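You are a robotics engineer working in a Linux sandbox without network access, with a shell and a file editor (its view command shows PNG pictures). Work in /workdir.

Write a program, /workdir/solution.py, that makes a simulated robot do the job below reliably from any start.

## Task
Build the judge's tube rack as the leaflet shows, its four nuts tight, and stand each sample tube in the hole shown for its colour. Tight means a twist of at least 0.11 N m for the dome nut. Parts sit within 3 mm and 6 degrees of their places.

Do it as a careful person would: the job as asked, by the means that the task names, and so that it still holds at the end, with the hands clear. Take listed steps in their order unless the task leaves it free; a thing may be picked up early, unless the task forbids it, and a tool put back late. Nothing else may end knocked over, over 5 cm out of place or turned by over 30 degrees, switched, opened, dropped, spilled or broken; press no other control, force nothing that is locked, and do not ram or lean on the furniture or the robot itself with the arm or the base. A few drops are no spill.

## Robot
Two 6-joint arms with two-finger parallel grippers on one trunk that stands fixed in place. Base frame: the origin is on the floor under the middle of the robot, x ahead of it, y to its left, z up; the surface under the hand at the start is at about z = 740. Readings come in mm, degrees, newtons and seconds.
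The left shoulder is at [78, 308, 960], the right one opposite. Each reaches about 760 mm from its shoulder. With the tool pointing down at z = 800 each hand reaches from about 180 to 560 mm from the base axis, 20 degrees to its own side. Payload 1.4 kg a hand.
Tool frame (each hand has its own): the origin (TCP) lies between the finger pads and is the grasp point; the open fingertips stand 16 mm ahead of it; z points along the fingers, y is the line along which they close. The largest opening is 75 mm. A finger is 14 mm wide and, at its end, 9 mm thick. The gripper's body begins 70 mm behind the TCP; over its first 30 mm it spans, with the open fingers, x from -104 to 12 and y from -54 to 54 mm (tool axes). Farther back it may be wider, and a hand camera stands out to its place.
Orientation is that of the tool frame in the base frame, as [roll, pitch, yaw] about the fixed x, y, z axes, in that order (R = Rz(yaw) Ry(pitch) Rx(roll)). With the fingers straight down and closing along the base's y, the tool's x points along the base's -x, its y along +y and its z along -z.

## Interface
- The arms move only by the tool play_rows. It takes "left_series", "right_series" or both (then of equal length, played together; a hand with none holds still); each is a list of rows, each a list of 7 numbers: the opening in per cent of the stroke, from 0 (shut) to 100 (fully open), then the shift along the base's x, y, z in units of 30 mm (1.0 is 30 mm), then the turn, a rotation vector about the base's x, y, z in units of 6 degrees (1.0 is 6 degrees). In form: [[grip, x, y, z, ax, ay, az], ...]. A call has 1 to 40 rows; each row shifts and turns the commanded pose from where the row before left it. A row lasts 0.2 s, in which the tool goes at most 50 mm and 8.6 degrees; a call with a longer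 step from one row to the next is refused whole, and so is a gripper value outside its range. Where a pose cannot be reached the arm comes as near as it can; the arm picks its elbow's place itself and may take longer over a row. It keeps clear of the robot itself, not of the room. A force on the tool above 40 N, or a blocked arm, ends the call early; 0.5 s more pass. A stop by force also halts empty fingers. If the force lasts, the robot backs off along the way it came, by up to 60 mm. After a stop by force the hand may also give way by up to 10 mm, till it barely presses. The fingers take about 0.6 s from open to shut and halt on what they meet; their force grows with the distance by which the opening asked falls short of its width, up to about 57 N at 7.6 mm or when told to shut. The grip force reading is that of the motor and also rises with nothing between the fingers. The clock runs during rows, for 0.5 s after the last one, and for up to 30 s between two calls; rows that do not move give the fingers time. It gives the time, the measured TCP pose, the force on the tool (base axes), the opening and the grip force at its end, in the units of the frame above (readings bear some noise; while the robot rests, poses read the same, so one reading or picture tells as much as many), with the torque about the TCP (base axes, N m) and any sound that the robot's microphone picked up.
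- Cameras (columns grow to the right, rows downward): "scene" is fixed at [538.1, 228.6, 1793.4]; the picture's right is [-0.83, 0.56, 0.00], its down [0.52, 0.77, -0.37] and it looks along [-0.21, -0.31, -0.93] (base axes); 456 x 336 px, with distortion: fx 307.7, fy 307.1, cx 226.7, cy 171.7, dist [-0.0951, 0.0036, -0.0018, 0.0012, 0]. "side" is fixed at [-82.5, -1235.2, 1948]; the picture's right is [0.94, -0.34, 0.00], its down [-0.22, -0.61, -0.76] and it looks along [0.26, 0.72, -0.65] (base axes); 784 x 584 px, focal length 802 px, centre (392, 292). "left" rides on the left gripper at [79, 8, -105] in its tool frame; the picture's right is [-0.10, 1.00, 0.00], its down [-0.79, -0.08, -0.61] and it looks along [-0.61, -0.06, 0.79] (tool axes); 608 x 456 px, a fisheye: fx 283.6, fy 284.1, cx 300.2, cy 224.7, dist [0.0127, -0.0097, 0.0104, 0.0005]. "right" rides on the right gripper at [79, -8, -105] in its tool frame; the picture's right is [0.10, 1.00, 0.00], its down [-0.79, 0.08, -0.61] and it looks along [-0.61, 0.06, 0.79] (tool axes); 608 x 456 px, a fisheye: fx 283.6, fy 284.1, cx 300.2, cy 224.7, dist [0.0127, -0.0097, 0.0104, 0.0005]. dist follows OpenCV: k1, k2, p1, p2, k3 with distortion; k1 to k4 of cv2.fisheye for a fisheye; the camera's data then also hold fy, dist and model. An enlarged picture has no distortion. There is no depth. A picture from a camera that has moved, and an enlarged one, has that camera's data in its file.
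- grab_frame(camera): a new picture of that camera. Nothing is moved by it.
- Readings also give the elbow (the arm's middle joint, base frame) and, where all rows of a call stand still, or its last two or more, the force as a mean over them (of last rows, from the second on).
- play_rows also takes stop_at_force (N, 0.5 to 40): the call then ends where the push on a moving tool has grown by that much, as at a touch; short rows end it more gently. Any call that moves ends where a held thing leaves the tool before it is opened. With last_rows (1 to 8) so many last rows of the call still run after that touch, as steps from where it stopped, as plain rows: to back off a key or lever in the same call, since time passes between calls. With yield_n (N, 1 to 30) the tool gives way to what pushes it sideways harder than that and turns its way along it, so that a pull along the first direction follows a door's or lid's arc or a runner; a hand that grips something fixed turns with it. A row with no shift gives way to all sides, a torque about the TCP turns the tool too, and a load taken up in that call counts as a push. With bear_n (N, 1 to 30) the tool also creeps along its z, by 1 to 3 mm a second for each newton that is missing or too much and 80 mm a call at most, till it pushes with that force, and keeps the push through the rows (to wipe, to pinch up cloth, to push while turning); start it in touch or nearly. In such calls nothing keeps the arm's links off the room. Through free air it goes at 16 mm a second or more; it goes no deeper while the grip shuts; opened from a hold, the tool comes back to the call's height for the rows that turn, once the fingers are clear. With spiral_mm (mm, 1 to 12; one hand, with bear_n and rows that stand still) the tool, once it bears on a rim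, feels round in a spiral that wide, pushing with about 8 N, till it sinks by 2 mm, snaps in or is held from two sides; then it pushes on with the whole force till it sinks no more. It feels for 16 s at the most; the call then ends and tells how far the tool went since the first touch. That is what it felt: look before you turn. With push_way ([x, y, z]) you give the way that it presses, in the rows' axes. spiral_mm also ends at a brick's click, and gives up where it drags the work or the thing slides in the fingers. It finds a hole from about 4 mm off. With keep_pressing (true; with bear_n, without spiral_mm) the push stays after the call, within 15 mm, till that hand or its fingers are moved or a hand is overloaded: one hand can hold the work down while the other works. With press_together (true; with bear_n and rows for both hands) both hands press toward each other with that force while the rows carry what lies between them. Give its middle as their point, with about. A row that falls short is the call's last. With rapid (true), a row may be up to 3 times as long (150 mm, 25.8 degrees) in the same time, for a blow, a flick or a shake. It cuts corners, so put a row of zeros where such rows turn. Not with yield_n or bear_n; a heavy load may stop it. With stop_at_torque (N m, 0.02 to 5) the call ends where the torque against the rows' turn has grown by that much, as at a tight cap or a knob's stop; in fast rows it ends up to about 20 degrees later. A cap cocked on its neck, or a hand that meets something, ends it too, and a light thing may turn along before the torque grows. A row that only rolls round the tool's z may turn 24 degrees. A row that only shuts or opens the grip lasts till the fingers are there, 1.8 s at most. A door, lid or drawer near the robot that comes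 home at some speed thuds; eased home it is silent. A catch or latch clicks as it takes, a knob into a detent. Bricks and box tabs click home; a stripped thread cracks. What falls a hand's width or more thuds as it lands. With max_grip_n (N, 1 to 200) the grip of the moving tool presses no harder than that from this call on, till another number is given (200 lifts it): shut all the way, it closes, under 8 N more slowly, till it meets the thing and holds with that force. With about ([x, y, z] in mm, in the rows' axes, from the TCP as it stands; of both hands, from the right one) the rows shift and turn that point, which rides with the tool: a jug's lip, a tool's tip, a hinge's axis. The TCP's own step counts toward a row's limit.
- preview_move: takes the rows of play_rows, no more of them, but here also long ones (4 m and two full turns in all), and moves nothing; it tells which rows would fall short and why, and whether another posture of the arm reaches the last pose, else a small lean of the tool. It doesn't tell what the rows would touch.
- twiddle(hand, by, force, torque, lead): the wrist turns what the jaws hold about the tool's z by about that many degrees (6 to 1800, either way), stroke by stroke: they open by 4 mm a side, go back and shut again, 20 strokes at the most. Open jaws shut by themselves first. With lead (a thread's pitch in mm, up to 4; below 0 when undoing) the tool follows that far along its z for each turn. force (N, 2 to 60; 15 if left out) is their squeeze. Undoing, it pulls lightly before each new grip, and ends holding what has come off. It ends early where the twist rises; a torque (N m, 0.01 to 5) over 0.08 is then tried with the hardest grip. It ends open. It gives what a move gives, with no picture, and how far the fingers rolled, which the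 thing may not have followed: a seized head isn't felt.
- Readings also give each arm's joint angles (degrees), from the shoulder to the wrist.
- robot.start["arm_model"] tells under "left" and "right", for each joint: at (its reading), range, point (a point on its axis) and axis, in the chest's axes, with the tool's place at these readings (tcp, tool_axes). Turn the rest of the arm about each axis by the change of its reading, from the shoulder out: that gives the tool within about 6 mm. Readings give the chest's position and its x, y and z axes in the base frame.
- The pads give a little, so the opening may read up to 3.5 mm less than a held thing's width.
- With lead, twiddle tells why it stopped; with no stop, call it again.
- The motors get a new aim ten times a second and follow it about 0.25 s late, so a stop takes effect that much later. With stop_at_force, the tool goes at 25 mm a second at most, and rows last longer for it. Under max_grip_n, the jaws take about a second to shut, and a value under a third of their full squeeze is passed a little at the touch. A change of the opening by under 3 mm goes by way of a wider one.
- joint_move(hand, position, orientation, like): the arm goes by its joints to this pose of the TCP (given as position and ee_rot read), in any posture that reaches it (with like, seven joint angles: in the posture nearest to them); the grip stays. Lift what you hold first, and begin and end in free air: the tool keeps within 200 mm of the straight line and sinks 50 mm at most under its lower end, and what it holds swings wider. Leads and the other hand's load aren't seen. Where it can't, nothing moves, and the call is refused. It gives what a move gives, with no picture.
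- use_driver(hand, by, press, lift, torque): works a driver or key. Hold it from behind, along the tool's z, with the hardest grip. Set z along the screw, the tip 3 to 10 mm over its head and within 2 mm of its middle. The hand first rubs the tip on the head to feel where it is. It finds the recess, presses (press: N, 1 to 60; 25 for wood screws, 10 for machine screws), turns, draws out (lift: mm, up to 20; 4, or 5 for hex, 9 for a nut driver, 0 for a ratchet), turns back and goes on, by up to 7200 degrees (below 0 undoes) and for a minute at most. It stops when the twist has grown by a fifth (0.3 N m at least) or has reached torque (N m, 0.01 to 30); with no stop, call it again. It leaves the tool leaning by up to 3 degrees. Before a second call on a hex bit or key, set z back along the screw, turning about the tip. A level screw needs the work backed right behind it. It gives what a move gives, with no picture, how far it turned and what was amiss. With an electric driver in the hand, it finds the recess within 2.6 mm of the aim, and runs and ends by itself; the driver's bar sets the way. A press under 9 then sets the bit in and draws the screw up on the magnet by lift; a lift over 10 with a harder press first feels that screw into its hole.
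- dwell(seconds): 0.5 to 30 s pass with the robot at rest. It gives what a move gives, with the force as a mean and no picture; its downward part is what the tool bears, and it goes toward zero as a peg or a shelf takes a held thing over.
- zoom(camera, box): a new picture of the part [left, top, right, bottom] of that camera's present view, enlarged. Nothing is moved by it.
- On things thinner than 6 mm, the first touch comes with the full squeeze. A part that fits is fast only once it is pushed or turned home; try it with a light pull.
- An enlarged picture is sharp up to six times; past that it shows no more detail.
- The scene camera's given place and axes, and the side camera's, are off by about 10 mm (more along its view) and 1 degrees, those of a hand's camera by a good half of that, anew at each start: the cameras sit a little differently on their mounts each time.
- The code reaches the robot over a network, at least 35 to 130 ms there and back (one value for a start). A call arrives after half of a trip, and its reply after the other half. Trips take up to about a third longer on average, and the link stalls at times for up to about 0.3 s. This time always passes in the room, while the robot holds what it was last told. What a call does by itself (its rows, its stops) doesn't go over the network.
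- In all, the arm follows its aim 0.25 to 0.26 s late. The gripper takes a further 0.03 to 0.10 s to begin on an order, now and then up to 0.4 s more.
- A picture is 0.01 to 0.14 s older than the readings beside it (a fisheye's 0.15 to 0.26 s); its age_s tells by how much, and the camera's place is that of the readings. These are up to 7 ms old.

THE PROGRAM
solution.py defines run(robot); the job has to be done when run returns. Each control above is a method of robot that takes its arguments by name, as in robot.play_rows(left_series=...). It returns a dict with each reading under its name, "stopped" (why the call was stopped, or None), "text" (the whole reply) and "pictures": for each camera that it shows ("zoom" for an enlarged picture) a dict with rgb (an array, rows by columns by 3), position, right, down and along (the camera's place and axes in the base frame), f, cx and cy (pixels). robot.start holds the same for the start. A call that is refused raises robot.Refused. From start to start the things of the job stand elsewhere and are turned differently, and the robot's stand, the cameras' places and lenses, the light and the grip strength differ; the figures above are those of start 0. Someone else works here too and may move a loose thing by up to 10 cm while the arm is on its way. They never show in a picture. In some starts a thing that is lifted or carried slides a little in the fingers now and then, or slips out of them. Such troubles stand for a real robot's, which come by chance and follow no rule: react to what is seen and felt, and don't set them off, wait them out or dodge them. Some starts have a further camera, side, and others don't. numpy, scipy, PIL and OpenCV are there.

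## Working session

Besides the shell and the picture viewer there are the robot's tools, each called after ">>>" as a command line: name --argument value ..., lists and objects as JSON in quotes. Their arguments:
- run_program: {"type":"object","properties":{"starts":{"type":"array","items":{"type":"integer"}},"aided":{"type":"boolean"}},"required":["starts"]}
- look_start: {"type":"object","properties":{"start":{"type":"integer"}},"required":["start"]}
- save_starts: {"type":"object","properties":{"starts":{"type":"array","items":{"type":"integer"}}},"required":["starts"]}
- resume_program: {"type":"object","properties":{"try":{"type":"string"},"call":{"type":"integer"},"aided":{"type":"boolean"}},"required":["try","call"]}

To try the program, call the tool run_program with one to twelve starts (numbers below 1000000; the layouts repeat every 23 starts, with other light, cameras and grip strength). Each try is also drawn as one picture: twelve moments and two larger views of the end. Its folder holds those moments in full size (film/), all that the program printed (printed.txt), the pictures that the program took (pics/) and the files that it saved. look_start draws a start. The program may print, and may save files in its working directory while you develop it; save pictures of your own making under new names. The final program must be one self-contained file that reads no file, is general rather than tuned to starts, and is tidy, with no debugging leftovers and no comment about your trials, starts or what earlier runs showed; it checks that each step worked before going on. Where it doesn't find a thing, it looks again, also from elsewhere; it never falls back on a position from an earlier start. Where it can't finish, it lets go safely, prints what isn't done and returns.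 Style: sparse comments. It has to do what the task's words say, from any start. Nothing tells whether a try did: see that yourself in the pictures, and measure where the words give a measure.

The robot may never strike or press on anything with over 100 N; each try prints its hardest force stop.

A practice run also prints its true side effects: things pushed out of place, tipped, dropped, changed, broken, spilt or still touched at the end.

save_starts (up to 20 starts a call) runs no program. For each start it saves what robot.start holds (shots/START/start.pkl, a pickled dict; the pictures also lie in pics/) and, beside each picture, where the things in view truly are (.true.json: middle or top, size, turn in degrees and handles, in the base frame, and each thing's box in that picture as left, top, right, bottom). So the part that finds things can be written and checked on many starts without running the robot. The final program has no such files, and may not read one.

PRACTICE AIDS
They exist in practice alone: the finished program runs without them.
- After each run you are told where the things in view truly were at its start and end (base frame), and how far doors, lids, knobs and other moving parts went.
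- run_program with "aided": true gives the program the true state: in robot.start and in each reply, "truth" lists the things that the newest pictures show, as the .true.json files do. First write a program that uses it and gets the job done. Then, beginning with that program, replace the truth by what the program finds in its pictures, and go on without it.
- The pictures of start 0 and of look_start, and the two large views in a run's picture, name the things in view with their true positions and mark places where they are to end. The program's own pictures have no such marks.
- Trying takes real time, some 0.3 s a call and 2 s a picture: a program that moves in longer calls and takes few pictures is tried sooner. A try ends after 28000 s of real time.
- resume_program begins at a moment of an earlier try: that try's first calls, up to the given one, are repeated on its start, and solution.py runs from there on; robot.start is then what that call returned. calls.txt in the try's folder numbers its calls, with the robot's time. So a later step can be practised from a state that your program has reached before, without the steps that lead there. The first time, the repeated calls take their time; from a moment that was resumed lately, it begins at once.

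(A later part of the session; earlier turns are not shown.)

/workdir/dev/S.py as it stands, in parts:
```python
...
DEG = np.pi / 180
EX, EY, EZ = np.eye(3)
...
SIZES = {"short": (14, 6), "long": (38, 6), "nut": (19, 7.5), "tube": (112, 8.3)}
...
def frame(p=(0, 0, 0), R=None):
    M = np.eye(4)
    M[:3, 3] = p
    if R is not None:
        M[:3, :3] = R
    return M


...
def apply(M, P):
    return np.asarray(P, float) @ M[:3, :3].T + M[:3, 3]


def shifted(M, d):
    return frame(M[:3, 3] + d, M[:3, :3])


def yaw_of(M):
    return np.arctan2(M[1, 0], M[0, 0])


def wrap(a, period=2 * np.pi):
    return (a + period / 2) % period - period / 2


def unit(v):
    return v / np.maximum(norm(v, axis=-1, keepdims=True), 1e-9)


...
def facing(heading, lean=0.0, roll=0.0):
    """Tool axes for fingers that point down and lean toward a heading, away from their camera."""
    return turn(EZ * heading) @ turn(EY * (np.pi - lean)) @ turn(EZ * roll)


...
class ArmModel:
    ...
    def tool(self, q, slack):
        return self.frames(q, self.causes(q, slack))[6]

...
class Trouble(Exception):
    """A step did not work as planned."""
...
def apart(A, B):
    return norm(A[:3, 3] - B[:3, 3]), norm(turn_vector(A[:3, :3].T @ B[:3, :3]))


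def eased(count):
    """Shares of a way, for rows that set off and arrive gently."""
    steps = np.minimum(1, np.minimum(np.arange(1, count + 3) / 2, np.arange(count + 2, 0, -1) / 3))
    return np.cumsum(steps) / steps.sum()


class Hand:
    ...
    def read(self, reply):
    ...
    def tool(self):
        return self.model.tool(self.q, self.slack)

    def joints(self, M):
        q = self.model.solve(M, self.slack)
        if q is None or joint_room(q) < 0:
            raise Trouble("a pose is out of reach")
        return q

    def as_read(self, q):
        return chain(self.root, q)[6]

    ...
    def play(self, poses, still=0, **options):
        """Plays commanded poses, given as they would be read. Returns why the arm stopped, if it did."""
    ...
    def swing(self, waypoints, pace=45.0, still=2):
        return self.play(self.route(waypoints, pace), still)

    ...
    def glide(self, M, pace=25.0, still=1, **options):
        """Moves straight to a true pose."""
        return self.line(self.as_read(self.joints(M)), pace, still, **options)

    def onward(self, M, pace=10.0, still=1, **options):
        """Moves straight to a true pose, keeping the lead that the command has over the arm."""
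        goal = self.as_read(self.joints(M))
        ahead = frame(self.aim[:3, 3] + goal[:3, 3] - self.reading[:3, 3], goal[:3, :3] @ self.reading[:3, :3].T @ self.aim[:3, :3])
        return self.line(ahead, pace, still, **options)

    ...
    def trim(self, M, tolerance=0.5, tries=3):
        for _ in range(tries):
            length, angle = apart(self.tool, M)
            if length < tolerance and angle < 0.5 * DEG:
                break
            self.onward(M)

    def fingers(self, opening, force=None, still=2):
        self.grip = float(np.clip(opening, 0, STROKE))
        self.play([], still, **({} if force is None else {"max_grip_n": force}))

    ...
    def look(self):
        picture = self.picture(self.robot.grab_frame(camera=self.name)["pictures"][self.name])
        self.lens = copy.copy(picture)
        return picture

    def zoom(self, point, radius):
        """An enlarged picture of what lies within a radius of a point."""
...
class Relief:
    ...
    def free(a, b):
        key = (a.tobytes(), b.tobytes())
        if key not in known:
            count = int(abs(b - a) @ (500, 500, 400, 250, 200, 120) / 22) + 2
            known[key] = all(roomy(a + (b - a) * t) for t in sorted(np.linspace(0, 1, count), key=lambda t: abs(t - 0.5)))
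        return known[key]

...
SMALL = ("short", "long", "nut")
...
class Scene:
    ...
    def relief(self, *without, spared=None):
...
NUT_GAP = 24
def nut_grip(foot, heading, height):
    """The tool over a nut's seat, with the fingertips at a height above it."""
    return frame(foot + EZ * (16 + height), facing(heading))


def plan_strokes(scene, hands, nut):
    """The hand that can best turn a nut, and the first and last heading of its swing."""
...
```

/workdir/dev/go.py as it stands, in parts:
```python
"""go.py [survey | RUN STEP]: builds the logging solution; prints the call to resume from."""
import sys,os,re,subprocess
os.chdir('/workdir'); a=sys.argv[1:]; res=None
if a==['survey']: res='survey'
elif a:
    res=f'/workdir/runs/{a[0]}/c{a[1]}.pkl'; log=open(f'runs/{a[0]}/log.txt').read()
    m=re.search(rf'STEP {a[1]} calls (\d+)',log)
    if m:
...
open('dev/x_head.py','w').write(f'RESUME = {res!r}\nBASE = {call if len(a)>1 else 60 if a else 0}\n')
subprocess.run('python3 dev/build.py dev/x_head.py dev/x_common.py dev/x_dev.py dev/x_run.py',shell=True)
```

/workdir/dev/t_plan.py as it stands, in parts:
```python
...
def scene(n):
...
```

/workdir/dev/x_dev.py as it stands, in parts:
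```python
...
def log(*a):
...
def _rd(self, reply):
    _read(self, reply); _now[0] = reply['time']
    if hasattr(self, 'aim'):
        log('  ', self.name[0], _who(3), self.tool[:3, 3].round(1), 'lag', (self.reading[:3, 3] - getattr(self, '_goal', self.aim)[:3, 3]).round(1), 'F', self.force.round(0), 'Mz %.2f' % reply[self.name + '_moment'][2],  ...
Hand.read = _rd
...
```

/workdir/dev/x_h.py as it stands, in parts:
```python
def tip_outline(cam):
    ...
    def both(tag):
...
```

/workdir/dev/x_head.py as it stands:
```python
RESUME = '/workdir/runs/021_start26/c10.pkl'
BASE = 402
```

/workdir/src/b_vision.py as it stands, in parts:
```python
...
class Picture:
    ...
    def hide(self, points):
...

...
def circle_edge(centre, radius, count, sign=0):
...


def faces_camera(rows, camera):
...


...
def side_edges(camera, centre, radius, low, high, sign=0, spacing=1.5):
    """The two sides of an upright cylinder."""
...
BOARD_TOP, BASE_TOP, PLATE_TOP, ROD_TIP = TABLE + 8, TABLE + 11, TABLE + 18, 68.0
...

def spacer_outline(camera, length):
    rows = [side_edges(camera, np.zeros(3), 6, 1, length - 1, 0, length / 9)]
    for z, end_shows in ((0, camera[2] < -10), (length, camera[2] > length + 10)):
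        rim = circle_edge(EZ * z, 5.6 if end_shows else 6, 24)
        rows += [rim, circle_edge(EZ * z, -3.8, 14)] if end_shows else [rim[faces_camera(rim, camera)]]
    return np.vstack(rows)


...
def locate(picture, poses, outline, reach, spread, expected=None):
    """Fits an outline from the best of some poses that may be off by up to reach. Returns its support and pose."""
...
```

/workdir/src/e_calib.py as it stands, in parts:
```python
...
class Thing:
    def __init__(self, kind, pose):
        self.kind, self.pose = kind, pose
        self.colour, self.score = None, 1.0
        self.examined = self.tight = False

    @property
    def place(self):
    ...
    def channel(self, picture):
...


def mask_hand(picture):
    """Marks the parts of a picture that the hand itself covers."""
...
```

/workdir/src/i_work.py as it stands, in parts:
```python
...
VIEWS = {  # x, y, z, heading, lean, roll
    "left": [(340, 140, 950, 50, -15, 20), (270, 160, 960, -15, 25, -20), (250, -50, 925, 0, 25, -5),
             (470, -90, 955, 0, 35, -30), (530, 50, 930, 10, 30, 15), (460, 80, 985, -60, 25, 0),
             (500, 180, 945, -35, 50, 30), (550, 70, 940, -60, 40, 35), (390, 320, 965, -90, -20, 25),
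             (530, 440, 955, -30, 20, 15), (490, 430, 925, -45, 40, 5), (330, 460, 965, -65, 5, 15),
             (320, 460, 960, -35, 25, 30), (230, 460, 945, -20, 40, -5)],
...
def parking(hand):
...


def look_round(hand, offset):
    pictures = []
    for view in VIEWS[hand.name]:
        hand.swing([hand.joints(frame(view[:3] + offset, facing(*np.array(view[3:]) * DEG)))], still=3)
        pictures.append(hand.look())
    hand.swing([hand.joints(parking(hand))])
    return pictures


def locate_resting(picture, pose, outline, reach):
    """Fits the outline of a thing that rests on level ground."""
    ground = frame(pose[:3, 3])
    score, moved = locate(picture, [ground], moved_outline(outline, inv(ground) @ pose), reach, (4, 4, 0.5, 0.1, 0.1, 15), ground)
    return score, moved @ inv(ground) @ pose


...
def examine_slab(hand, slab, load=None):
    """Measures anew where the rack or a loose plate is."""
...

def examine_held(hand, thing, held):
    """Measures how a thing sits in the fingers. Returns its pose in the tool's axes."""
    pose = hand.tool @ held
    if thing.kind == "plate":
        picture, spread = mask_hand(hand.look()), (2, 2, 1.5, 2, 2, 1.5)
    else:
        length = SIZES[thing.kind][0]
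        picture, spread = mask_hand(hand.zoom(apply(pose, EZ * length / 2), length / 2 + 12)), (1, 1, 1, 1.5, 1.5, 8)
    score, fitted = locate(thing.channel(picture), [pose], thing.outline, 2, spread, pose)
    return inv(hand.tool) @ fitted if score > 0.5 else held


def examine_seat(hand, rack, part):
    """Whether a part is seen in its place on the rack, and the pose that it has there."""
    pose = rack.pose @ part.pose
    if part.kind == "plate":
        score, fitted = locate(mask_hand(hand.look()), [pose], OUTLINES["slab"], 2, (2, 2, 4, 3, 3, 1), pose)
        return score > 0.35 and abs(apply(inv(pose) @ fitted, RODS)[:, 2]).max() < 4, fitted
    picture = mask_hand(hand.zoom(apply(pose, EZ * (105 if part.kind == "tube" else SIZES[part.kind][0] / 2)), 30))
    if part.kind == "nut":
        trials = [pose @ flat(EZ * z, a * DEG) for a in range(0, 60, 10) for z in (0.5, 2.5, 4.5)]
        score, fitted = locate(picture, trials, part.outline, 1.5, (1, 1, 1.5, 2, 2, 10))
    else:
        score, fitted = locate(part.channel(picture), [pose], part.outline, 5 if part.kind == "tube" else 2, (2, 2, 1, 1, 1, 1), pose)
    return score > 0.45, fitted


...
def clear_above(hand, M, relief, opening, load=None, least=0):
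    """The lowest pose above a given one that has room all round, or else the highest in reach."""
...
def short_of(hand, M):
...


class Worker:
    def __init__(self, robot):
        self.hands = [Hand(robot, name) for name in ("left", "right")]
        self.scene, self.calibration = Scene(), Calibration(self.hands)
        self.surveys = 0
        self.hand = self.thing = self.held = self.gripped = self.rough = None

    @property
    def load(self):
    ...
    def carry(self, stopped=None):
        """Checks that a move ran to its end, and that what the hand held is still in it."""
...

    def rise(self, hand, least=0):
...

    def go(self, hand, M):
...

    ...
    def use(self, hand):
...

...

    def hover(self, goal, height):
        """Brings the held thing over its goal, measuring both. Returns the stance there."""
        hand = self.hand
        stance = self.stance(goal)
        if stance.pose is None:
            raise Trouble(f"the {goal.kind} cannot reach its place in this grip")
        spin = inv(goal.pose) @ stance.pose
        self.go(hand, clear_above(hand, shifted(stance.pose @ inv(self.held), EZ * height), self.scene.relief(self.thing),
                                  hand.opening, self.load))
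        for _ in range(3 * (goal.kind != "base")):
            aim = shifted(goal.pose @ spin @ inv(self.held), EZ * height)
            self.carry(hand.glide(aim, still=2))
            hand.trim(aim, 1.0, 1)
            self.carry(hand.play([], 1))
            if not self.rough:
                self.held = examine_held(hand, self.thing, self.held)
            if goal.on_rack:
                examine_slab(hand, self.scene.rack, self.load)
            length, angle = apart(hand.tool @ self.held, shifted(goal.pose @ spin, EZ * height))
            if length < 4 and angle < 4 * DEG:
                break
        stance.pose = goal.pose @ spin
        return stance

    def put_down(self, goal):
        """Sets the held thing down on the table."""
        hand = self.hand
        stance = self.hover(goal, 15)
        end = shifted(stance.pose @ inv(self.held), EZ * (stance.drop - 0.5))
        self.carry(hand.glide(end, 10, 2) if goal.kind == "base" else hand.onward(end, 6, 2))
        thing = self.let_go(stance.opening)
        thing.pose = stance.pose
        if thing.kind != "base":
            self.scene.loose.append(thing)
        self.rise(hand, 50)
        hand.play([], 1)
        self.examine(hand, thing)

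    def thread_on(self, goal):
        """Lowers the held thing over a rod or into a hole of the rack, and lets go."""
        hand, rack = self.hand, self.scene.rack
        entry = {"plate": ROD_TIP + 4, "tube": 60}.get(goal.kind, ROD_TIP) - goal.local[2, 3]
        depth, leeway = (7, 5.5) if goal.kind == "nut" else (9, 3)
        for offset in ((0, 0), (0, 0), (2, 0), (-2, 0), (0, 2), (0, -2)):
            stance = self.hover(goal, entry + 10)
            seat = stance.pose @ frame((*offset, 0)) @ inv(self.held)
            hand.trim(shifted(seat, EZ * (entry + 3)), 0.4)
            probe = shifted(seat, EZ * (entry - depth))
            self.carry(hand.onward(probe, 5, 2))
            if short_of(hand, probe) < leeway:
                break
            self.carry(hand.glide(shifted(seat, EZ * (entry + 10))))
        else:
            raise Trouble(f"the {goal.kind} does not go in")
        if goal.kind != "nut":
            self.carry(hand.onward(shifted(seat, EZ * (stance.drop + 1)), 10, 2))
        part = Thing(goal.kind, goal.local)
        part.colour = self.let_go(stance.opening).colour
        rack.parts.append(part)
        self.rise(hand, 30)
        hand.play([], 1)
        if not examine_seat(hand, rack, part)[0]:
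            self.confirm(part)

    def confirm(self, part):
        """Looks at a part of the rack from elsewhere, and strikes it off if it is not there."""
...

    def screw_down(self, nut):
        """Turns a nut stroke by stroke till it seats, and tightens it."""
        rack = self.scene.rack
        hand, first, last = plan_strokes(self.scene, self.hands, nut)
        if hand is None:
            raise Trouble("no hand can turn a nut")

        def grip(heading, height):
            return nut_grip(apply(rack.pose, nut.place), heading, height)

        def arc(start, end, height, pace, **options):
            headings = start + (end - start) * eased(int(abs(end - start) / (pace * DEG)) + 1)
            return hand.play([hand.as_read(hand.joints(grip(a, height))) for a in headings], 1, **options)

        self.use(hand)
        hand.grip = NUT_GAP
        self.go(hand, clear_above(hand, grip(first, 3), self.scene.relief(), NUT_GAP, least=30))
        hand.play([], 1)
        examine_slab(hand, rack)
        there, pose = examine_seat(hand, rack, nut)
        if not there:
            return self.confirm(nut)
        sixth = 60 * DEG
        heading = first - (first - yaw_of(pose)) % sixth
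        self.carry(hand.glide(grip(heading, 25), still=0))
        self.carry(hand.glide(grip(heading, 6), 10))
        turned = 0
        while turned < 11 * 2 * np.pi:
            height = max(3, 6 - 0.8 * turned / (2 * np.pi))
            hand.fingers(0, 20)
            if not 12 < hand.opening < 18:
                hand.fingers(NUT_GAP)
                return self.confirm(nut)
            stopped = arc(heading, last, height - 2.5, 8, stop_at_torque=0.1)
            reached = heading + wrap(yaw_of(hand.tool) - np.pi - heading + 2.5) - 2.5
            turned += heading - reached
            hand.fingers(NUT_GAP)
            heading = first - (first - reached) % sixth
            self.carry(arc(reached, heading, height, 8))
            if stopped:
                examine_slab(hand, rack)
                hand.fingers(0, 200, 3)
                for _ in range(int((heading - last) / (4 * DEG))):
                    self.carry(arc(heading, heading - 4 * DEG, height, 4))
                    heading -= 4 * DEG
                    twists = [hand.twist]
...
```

View /workdir/dev/v.png

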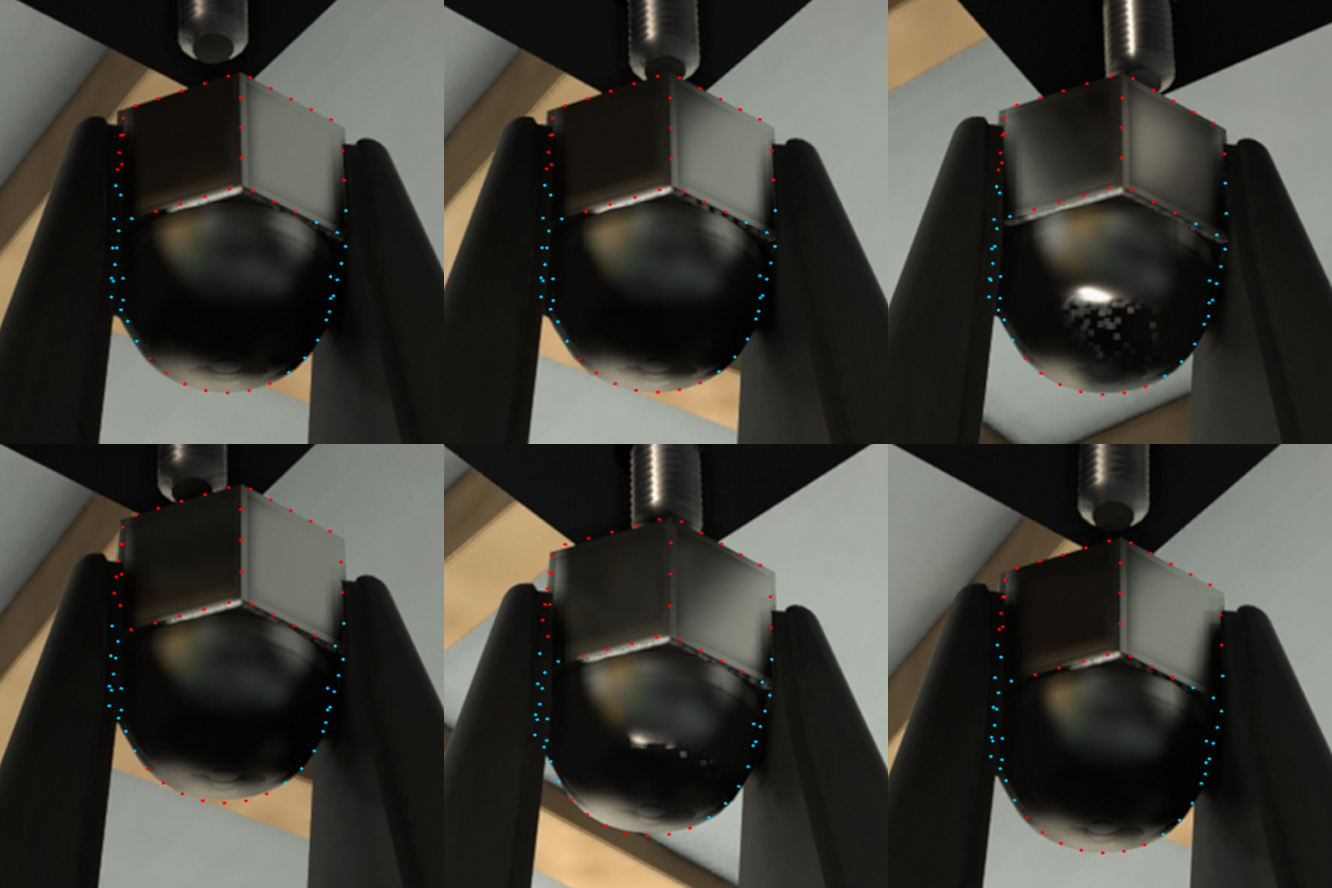

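```bash
cd /workdir && python3 - <<'EOF'
import re
def sub(path, old, new):
    s=open(path).read(); assert s.count(old)==1, (path, old[:40], s.count(old)); open(path,'w').write(s.replace(old,new))
def cut(path, start, end, new):
    s=open(path).read(); i=s.index(start); j=s.index(end,i) if end else len(s); open(path,'w').write(s[:i]+new+s[j:])
open('dev/ed.py','w').write('''def sub(path, old, new):
    path='/workdir/src/'+path; s=open(path).read(); assert s.count(old)==1, (path, old[:40], s.count(old)); open(path,'w').write(s.replace(old,new))
def cut(path, start, end, new):
    path='/workdir/src/'+path; s=open(path).read(); i=s.index(start); j=s.index(end,i) if end else len(s); open(path,'w').write(s[:i]+new+s[j:])
''')
sub('src/b_vision.py','def spacer_outline(camera, length):','''def tip_outline(camera):
    shoulder = circle_edge(-1.25 * EZ, 2.45, 16)
    return np.vstack([side_edges(camera, np.zeros(3), 2.45, -7, -1.5, 0, 0.8), circle_edge(np.zeros(3), 1.25, 12),
                      shoulder[~faces_camera(shoulder, camera)]])


def spacer_outline(camera, length):''')
sub('src/e_calib.py','''        self.examined = self.tight = False
''','''        self.examined = self.tight = False
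        self.turns = 0.0
''')
cut('src/i_work.py','def look_round','def locate_resting','''def look_round(hand, offset):
    pictures = []
    for view in VIEWS[hand.name]:
        with contextlib.suppress(Trouble):
            hand.swing([hand.joints(frame(view[:3] + offset, facing(*np.array(view[3:]) * DEG)))], still=3)
            pictures.append(hand.look())
    hand.swing([hand.joints(parking(hand))])
    return pictures


''')
cut('src/i_work.py','def examine_held','def examine_seat','''def examine_held(picture, thing, held):
    """Measures how a thing sits in the fingers. Returns its pose in the tool's axes."""
    pose, view = picture.tool @ held, thing.channel(picture)
    if thing.kind == "plate":
        score, fitted = locate(view, [pose], thing.outline, 2, (2, 2, 1.5, 2, 2, 1.5), pose)
    else:
        deeper = unit(pose[:3, 3] - picture.pose[:3, 3])
        score, fitted = max((locate(view, [shifted(pose, deeper * d)], thing.outline, 2, (1.5, 1.5, 1.5, 1.2, 1.2, 8))
                             for d in (0, -2, 2)), key=lambda found: found[0])
    return inv(picture.tool) @ fitted if score > 0.5 else held


def examine_tip(picture, tip, load):
    """By how much a rod's tip is off from where the rack's outline puts it."""
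    picture = copy.copy(picture)
    picture.free = picture.free.copy()
    picture.hide(apply(picture.tool, load))
    score, fitted = locate(picture, [frame(tip)], tip_outline, 2.5, (2, 2, 0.7, 0.1, 0.1, 0.1), frame(tip))
    return (fitted[:3, 3] - tip) * (score > 0.5)


''')
cut('src/i_work.py','    def hover(self','    def put_down','''    def hover(self, goal, height):
        """Brings the held thing over its goal, measuring both. Returns the stance there."""
        hand, rack, kind = self.hand, self.scene.rack, goal.kind
        stance = self.stance(goal)
        if stance.pose is None:
            raise Trouble(f"the {kind} cannot reach its place in this grip")
        spin = inv(goal.pose) @ stance.pose
        aim = shifted(stance.pose @ inv(self.held), EZ * height)
        if apart(hand.tool, aim)[0] > 25:
            self.go(hand, clear_above(hand, aim, self.scene.relief(self.thing), hand.opening, self.load))
        for _ in range(3 * (kind != "base")):
            aim = shifted(goal.pose @ spin @ inv(self.held), EZ * height)
            self.carry(hand.glide(aim, still=2))
            hand.trim(aim, 1.5, 1)
            self.carry(hand.play([], 1))
            if goal.on_rack:
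                examine_slab(hand, rack, self.load)
            stance.pose = goal.pose @ spin
            if not self.rough:
                length = SIZES[kind][0] if kind in SIZES else 0
                middle = apply(hand.tool @ self.held, EZ * (length - 7 if kind == "tube" else length / 2 - 8))
                picture = mask_hand(hand.zoom(middle, length / 2 + 18 if kind in SMALL else 25) if length else hand.look())
                self.held = examine_held(picture, self.thing, self.held)
                if goal.on_rack and kind in SMALL:
                    tip = apply(rack.pose, np.r_[goal.local[:2, 3], ROD_TIP])
                    stance.pose = shifted(stance.pose, examine_tip(picture, tip, self.load))
            length, angle = apart(hand.tool @ self.held, shifted(stance.pose, EZ * height))
            if length < 6 and angle < 4 * DEG:
                break
        return stance

''')
cut('src/i_work.py','    def thread_on','        part = Thing(goal.kind','''    def seek(self, goal):
        """Pecks about the held thing's way in till it enters. Returns the stance over its seat."""
        hand, nut = self.hand, goal.kind == "nut"
        entry = {"plate": ROD_TIP + 4, "tube": 60}.get(goal.kind, ROD_TIP) - goal.local[2, 3]
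        depth, entered, blocked = (6, -2.5, -np.inf) if nut else (9, -5.5, -np.inf)
        for offsets in PECKS:
            stance = self.hover(goal, entry + 14)
            centre = stance.pose
            for offset in offsets:
                stance.pose = centre @ frame((*offset, 0))
                mouth = shifted(stance.pose @ inv(self.held), EZ * entry)
                hand.trim(shifted(mouth, EZ * 3.5), 0.7)
                self.carry(hand.onward(shifted(mouth, -EZ * depth), 5, 3))
                height = short_of(hand, mouth)
                blocked = max(blocked, height)
                if height < entered or (nut and height < blocked - 2):
                    return stance
                self.carry(hand.glide(shifted(mouth, EZ * 4), 10))
        raise Trouble(f"the {goal.kind} does not go in")

    def thread_on(self, goal):
        """Lowers the held thing over a rod or into a hole of the rack, and lets go."""
        hand, rack = self.hand, self.scene.rack
        stance = self.seek(goal)
        if goal.kind != "nut":
            self.carry(hand.onward(shifted(stance.pose @ inv(self.held), EZ * (stance.drop + 1)), 10, 2))
''')
sub('src/i_work.py','class Worker:','''PECKS = [[(0, 0), (1.5, 0), (-1.5, 0), (0, 3)], [(0, 0), (0, 1.5), (0, -1.5), (3, 0), (-3, 0)], [(0, 0), (2, 2), (-2, -2), (0, 0)]]


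class Spanner:
    """A hand that stands over a nut of the rack to turn it, between a first and a last heading."""
    SIXTH, HEIGHT = 60 * DEG, 4

    def __init__(self, hand, rack, nut, first, last):
        self.hand, self.rack, self.nut, self.first, self.last = hand, rack, nut, first, last
        self.heading, self.lead = first, np.zeros(3)

    def pose(self, heading, height=HEIGHT):
        return nut_grip(apply(self.rack.pose, self.nut.place), heading, height)

    def arc(self, opening, end, pace, push=0, **options):
        """Sets the fingers and swings to a heading, with the command pushed beyond the nut."""
        hand = self.hand
        hand.grip = opening
        shares = eased(int(abs(end - self.heading) / (pace * DEG)) + 1)
        poses = [shifted(hand.as_read(hand.joints(self.pose(a))), self.lead + push) for a in self.heading + (end - self.heading) * shares]
        stopped = hand.play([hand.aim] + poses, 1, rapid=pace > 8, **options)
        self.heading = end + wrap(yaw_of(hand.tool) - np.pi - end - 1.5) + 1.5 if stopped else end
        self.lead *= not stopped
        return stopped

    def shift(self, heading):
        """Takes a new grip on the flats that are next to a heading, inside the swing."""
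        sixths = (heading - self.heading) / self.SIXTH
        return self.arc(NUT_GAP, self.heading + self.SIXTH * np.trunc(sixths + 0.02 * np.sign(sixths)), 18)

    def stroke(self):
        """Turns the nut on with a light grip. Returns why the arm stopped, if it did."""
        start, miss = self.heading, self.hand.tool[:3, 3] - self.pose(self.heading)[:3, 3]
        stopped = self.arc(0, self.last, 13, -3.5 * EZ, max_grip_n=20, stop_at_torque=0.08)
        self.nut.turns += (start - self.heading) / (2 * np.pi)
        self.lead -= miss / 2 * (not stopped)
        return stopped

    def twist(self, count):
        twists = [self.hand.twist]
        while len(twists) < count:
            self.hand.play([], 1)
            twists.append(self.hand.twist)
        return np.mean(twists)

    def tighten(self, idle):
        """Turns the nut with the hardest grip, leaning on the rack so that it stays. Returns whether the nut got tight."""
        hand, rack = self.hand, self.rack
        push = -10 * EZ + 3 * unit((rack.place - apply(rack.pose, self.nut.place)) * (1, 1, 0))
        yaw, tight = yaw_of(rack.pose), False
        hand.fingers(0, 200, 3)
        while not tight and self.heading - 6 * DEG > self.last:
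            if self.arc(0, self.heading - 6 * DEG, 6, push):
                raise Trouble("the arm was stopped")
            twist = self.twist(2) - idle
            if twist > 0.1:
                examine_slab(hand, rack)
                slipped = wrap(yaw - yaw_of(rack.pose)) > 3 * DEG
                twist = self.twist(6) - idle if slipped or twist > 0.18 else twist
                tight = twist > (0.15 if slipped else 0.21)
                if slipped:
                    break
        self.arc(0, self.heading + 1.5 * DEG, 6)
        return tight


class Worker:''')
cut('src/i_work.py','    def screw_down',None,'''    def screw_down(self, nut):
        """Turns a nut stroke by stroke till it seats, and tightens it."""
        rack = self.scene.rack
        hand, first, last = plan_strokes(self.scene, self.hands, nut)
        if hand is None:
            raise Trouble("no hand can turn a nut")
        spanner = Spanner(hand, rack, nut, first, last)
        self.use(hand)
        hand.grip = NUT_GAP
        self.go(hand, clear_above(hand, spanner.pose(first), self.scene.relief(), NUT_GAP, least=30))
        hand.play([], 1)
        examine_slab(hand, rack)
        there, pose = examine_seat(hand, rack, nut)
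        if not there:
            return self.confirm(nut)
        spanner.heading = first - (first - yaw_of(pose)) % spanner.SIXTH
        self.carry(hand.glide(spanner.pose(spanner.heading, 25), still=0))
        self.carry(hand.glide(spanner.pose(spanner.heading), 10))
        idle = []
        for count in range(1, 36):
            seated = spanner.stroke()
            if not 12 < hand.opening < 18:
                hand.fingers(NUT_GAP)
                return self.confirm(nut)
            idle += [hand.twist] * (not seated)
            self.carry(spanner.shift(first))
            if seated or count % 5 == 0:
                examine_slab(hand, rack)
            if seated:
                nut.tight = spanner.tighten(np.median(idle + [0.03]))
                self.carry(spanner.shift(spanner.heading if nut.tight else first))
            if nut.tight:
                self.rise(hand, 30)
                hand.play([], 1)
                examine_slab(hand, rack)
                return self.confirm(nut) if not examine_seat(hand, rack, nut)[0] else None
        raise Trouble("a nut does not seat")
''')
s=open('dev/x_dev.py').read()
s=s.replace("""'Mz %.2f' % reply[self.name + '_moment'][2], 'op', self.opening, reply['stopped'] or '')""","""'M', *reply[self.name + '_moment'], 'yaw %.0f' % (yaw_of(self.tool) / DEG), 'op', self.opening, (reply['stopped'] or '')[:70])""")
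open('dev/x_dev.py','w').write(s)
EOF
cat > dev/x_o.py <<'EOF'
_tighten = Spanner.tighten; _first = [True]
def _experiment(self, idle):
    hand, rack = self.hand, self.rack
    log('TIGHTEN turns %.1f idle %.3f' % (self.nut.turns, idle))
    if not _first[0] or self.nut.turns < 4: return _tighten(self, idle)
    _first[0] = False
    inward = unit((rack.place - apply(rack.pose, self.nut.place)) * (1, 1, 0))
    hand.fingers(0, 200, 3)
    for down, side in ((0, 0), (10, 0), (10, 3), (10, 6)):
        yaw = yaw_of(rack.pose)
        for k in range(8):
            self.arc(0, self.heading - 5 * DEG, 6, -down * EZ + side * inward)
            tw = self.twist(5); examine_slab(hand, rack); slip = wrap(yaw - yaw_of(rack.pose)) / DEG
            log('EXP', down, side, k, 'twist %.3f slip %.1f' % (tw, slip), hand.force, (hand.tool[:3, 3] - self.pose(0)[:3, 3]))
            if slip > 3: break
    self.arc(0, self.heading + 1.5 * DEG, 6)
    return True
Spanner.tighten = _experiment
EOF
python3 dev/go.py 021_start26 10 402 && python3 dev/build.py dev/x_head.py dev/x_common.py dev/x_dev.py dev/x_run.py dev/x_o.py && python3 -c "import solution"; rm -f log.txt
```

```text
resume 021_start26 call 402
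```

>>> resume_program --try "021_start26" --call 402

```text
start 26: the program ran to its end; ended at 2073 s after 895 calls; force stops 0; side effects: none; picture: runs/030_start26/film.png
truly, at the start (base frame, mm): rack base middle [395.0, -150.0, 779.0], turned 174.0 degrees; short spacer middle [373.0, 41.0, 747.0], turned -143.0 degrees; long spacer middle [338.0, 191.0, 759.0], turned -147.0 degrees; short spacer middle [588.0, 199.0, 747.0], turned -108.0 degrees; long spacer middle [608.0, 32.0, 759.0], turned -111.0 degrees; short spacer middle [316.0, -4.0, 747.0], turned -180.0 degrees; long spacer middle [699.0, 92.0, 759.0], turned 1.0 degrees; short spacer middle [317.0, 108.0, 747.0], turned -4.0 degrees; long spacer middle [677.0, 47.0, 759.0], turned 31.0 degrees; holed acrylic plate middle [526.0, -65.0, 756.0], turned -92.0 degrees; holed acrylic plate middle [616.0, -68.0, 756.0], turned -92.0 degrees; blue-capped sample tube middle [429.0, -319.0, 802.0], turned -107.0 degrees; blue-capped sample tube middle [368.0, -347.0, 802.0], turned -107.0 degrees; green-capped sample tube middle [395.0, -262.0, 802.0], turned -107.0 degrees; green-capped sample tube middle [416.0, -362.0, 802.0], turned -107.0 degrees; yellow-capped sample tube middle [442.0, -276.0, 802.0], turned -107.0 degrees
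truly, at the end (base frame, mm): rack base middle [395.0, -147.0, 779.0], turned 175.0 degrees; short spacer middle [334.0, -130.0, 758.0], turned 173.0 degrees; long spacer middle [460.0, -140.0, 788.0], turned -140.0 degrees; short spacer middle [331.0, -167.0, 758.0], turned 168.0 degrees; long spacer middle [456.0, -178.0, 788.0], turned -136.0 degrees; short spacer middle [456.0, -177.0, 758.0], turned 96.0 degrees; long spacer middle [331.0, -168.0, 788.0], turned -53.0 degrees; long spacer middle [333.0, -130.0, 788.0], turned 14.0 degrees; holed acrylic plate middle [396.0, -154.0, 767.0], turned 175.0 degrees; holed acrylic plate middle [394.0, -154.0, 809.0], turned 175.0 degrees; blue-capped sample tube middle [429.0, -319.0, 802.0], turned -107.0 degrees; blue-capped sample tube middle [368.0, -347.0, 802.0], turned -107.0 degrees; green-capped sample tube middle [395.0, -262.0, 802.0], turned -107.0 degrees; green-capped sample tube middle [416.0, -362.0, 802.0], turned -107.0 degrees; yellow-capped sample tube middle [442.0, -276.0, 802.0], turned -107.0 degrees; red-capped sample tube middle [381.0, -304.0, 802.0], turned -107.0 degrees
Setback: the base is not where it was
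Setback: a nut is not in its place
Setback: the fingers met something on their way down
Setback: no nut is to be seen
Setback: no nut is to be seen
Setback: no nut is to be seen
Setback: a small part is not where it was
Setback: a small part is not where it was
Setback: no nut is to be seen
Still to do: nut
```

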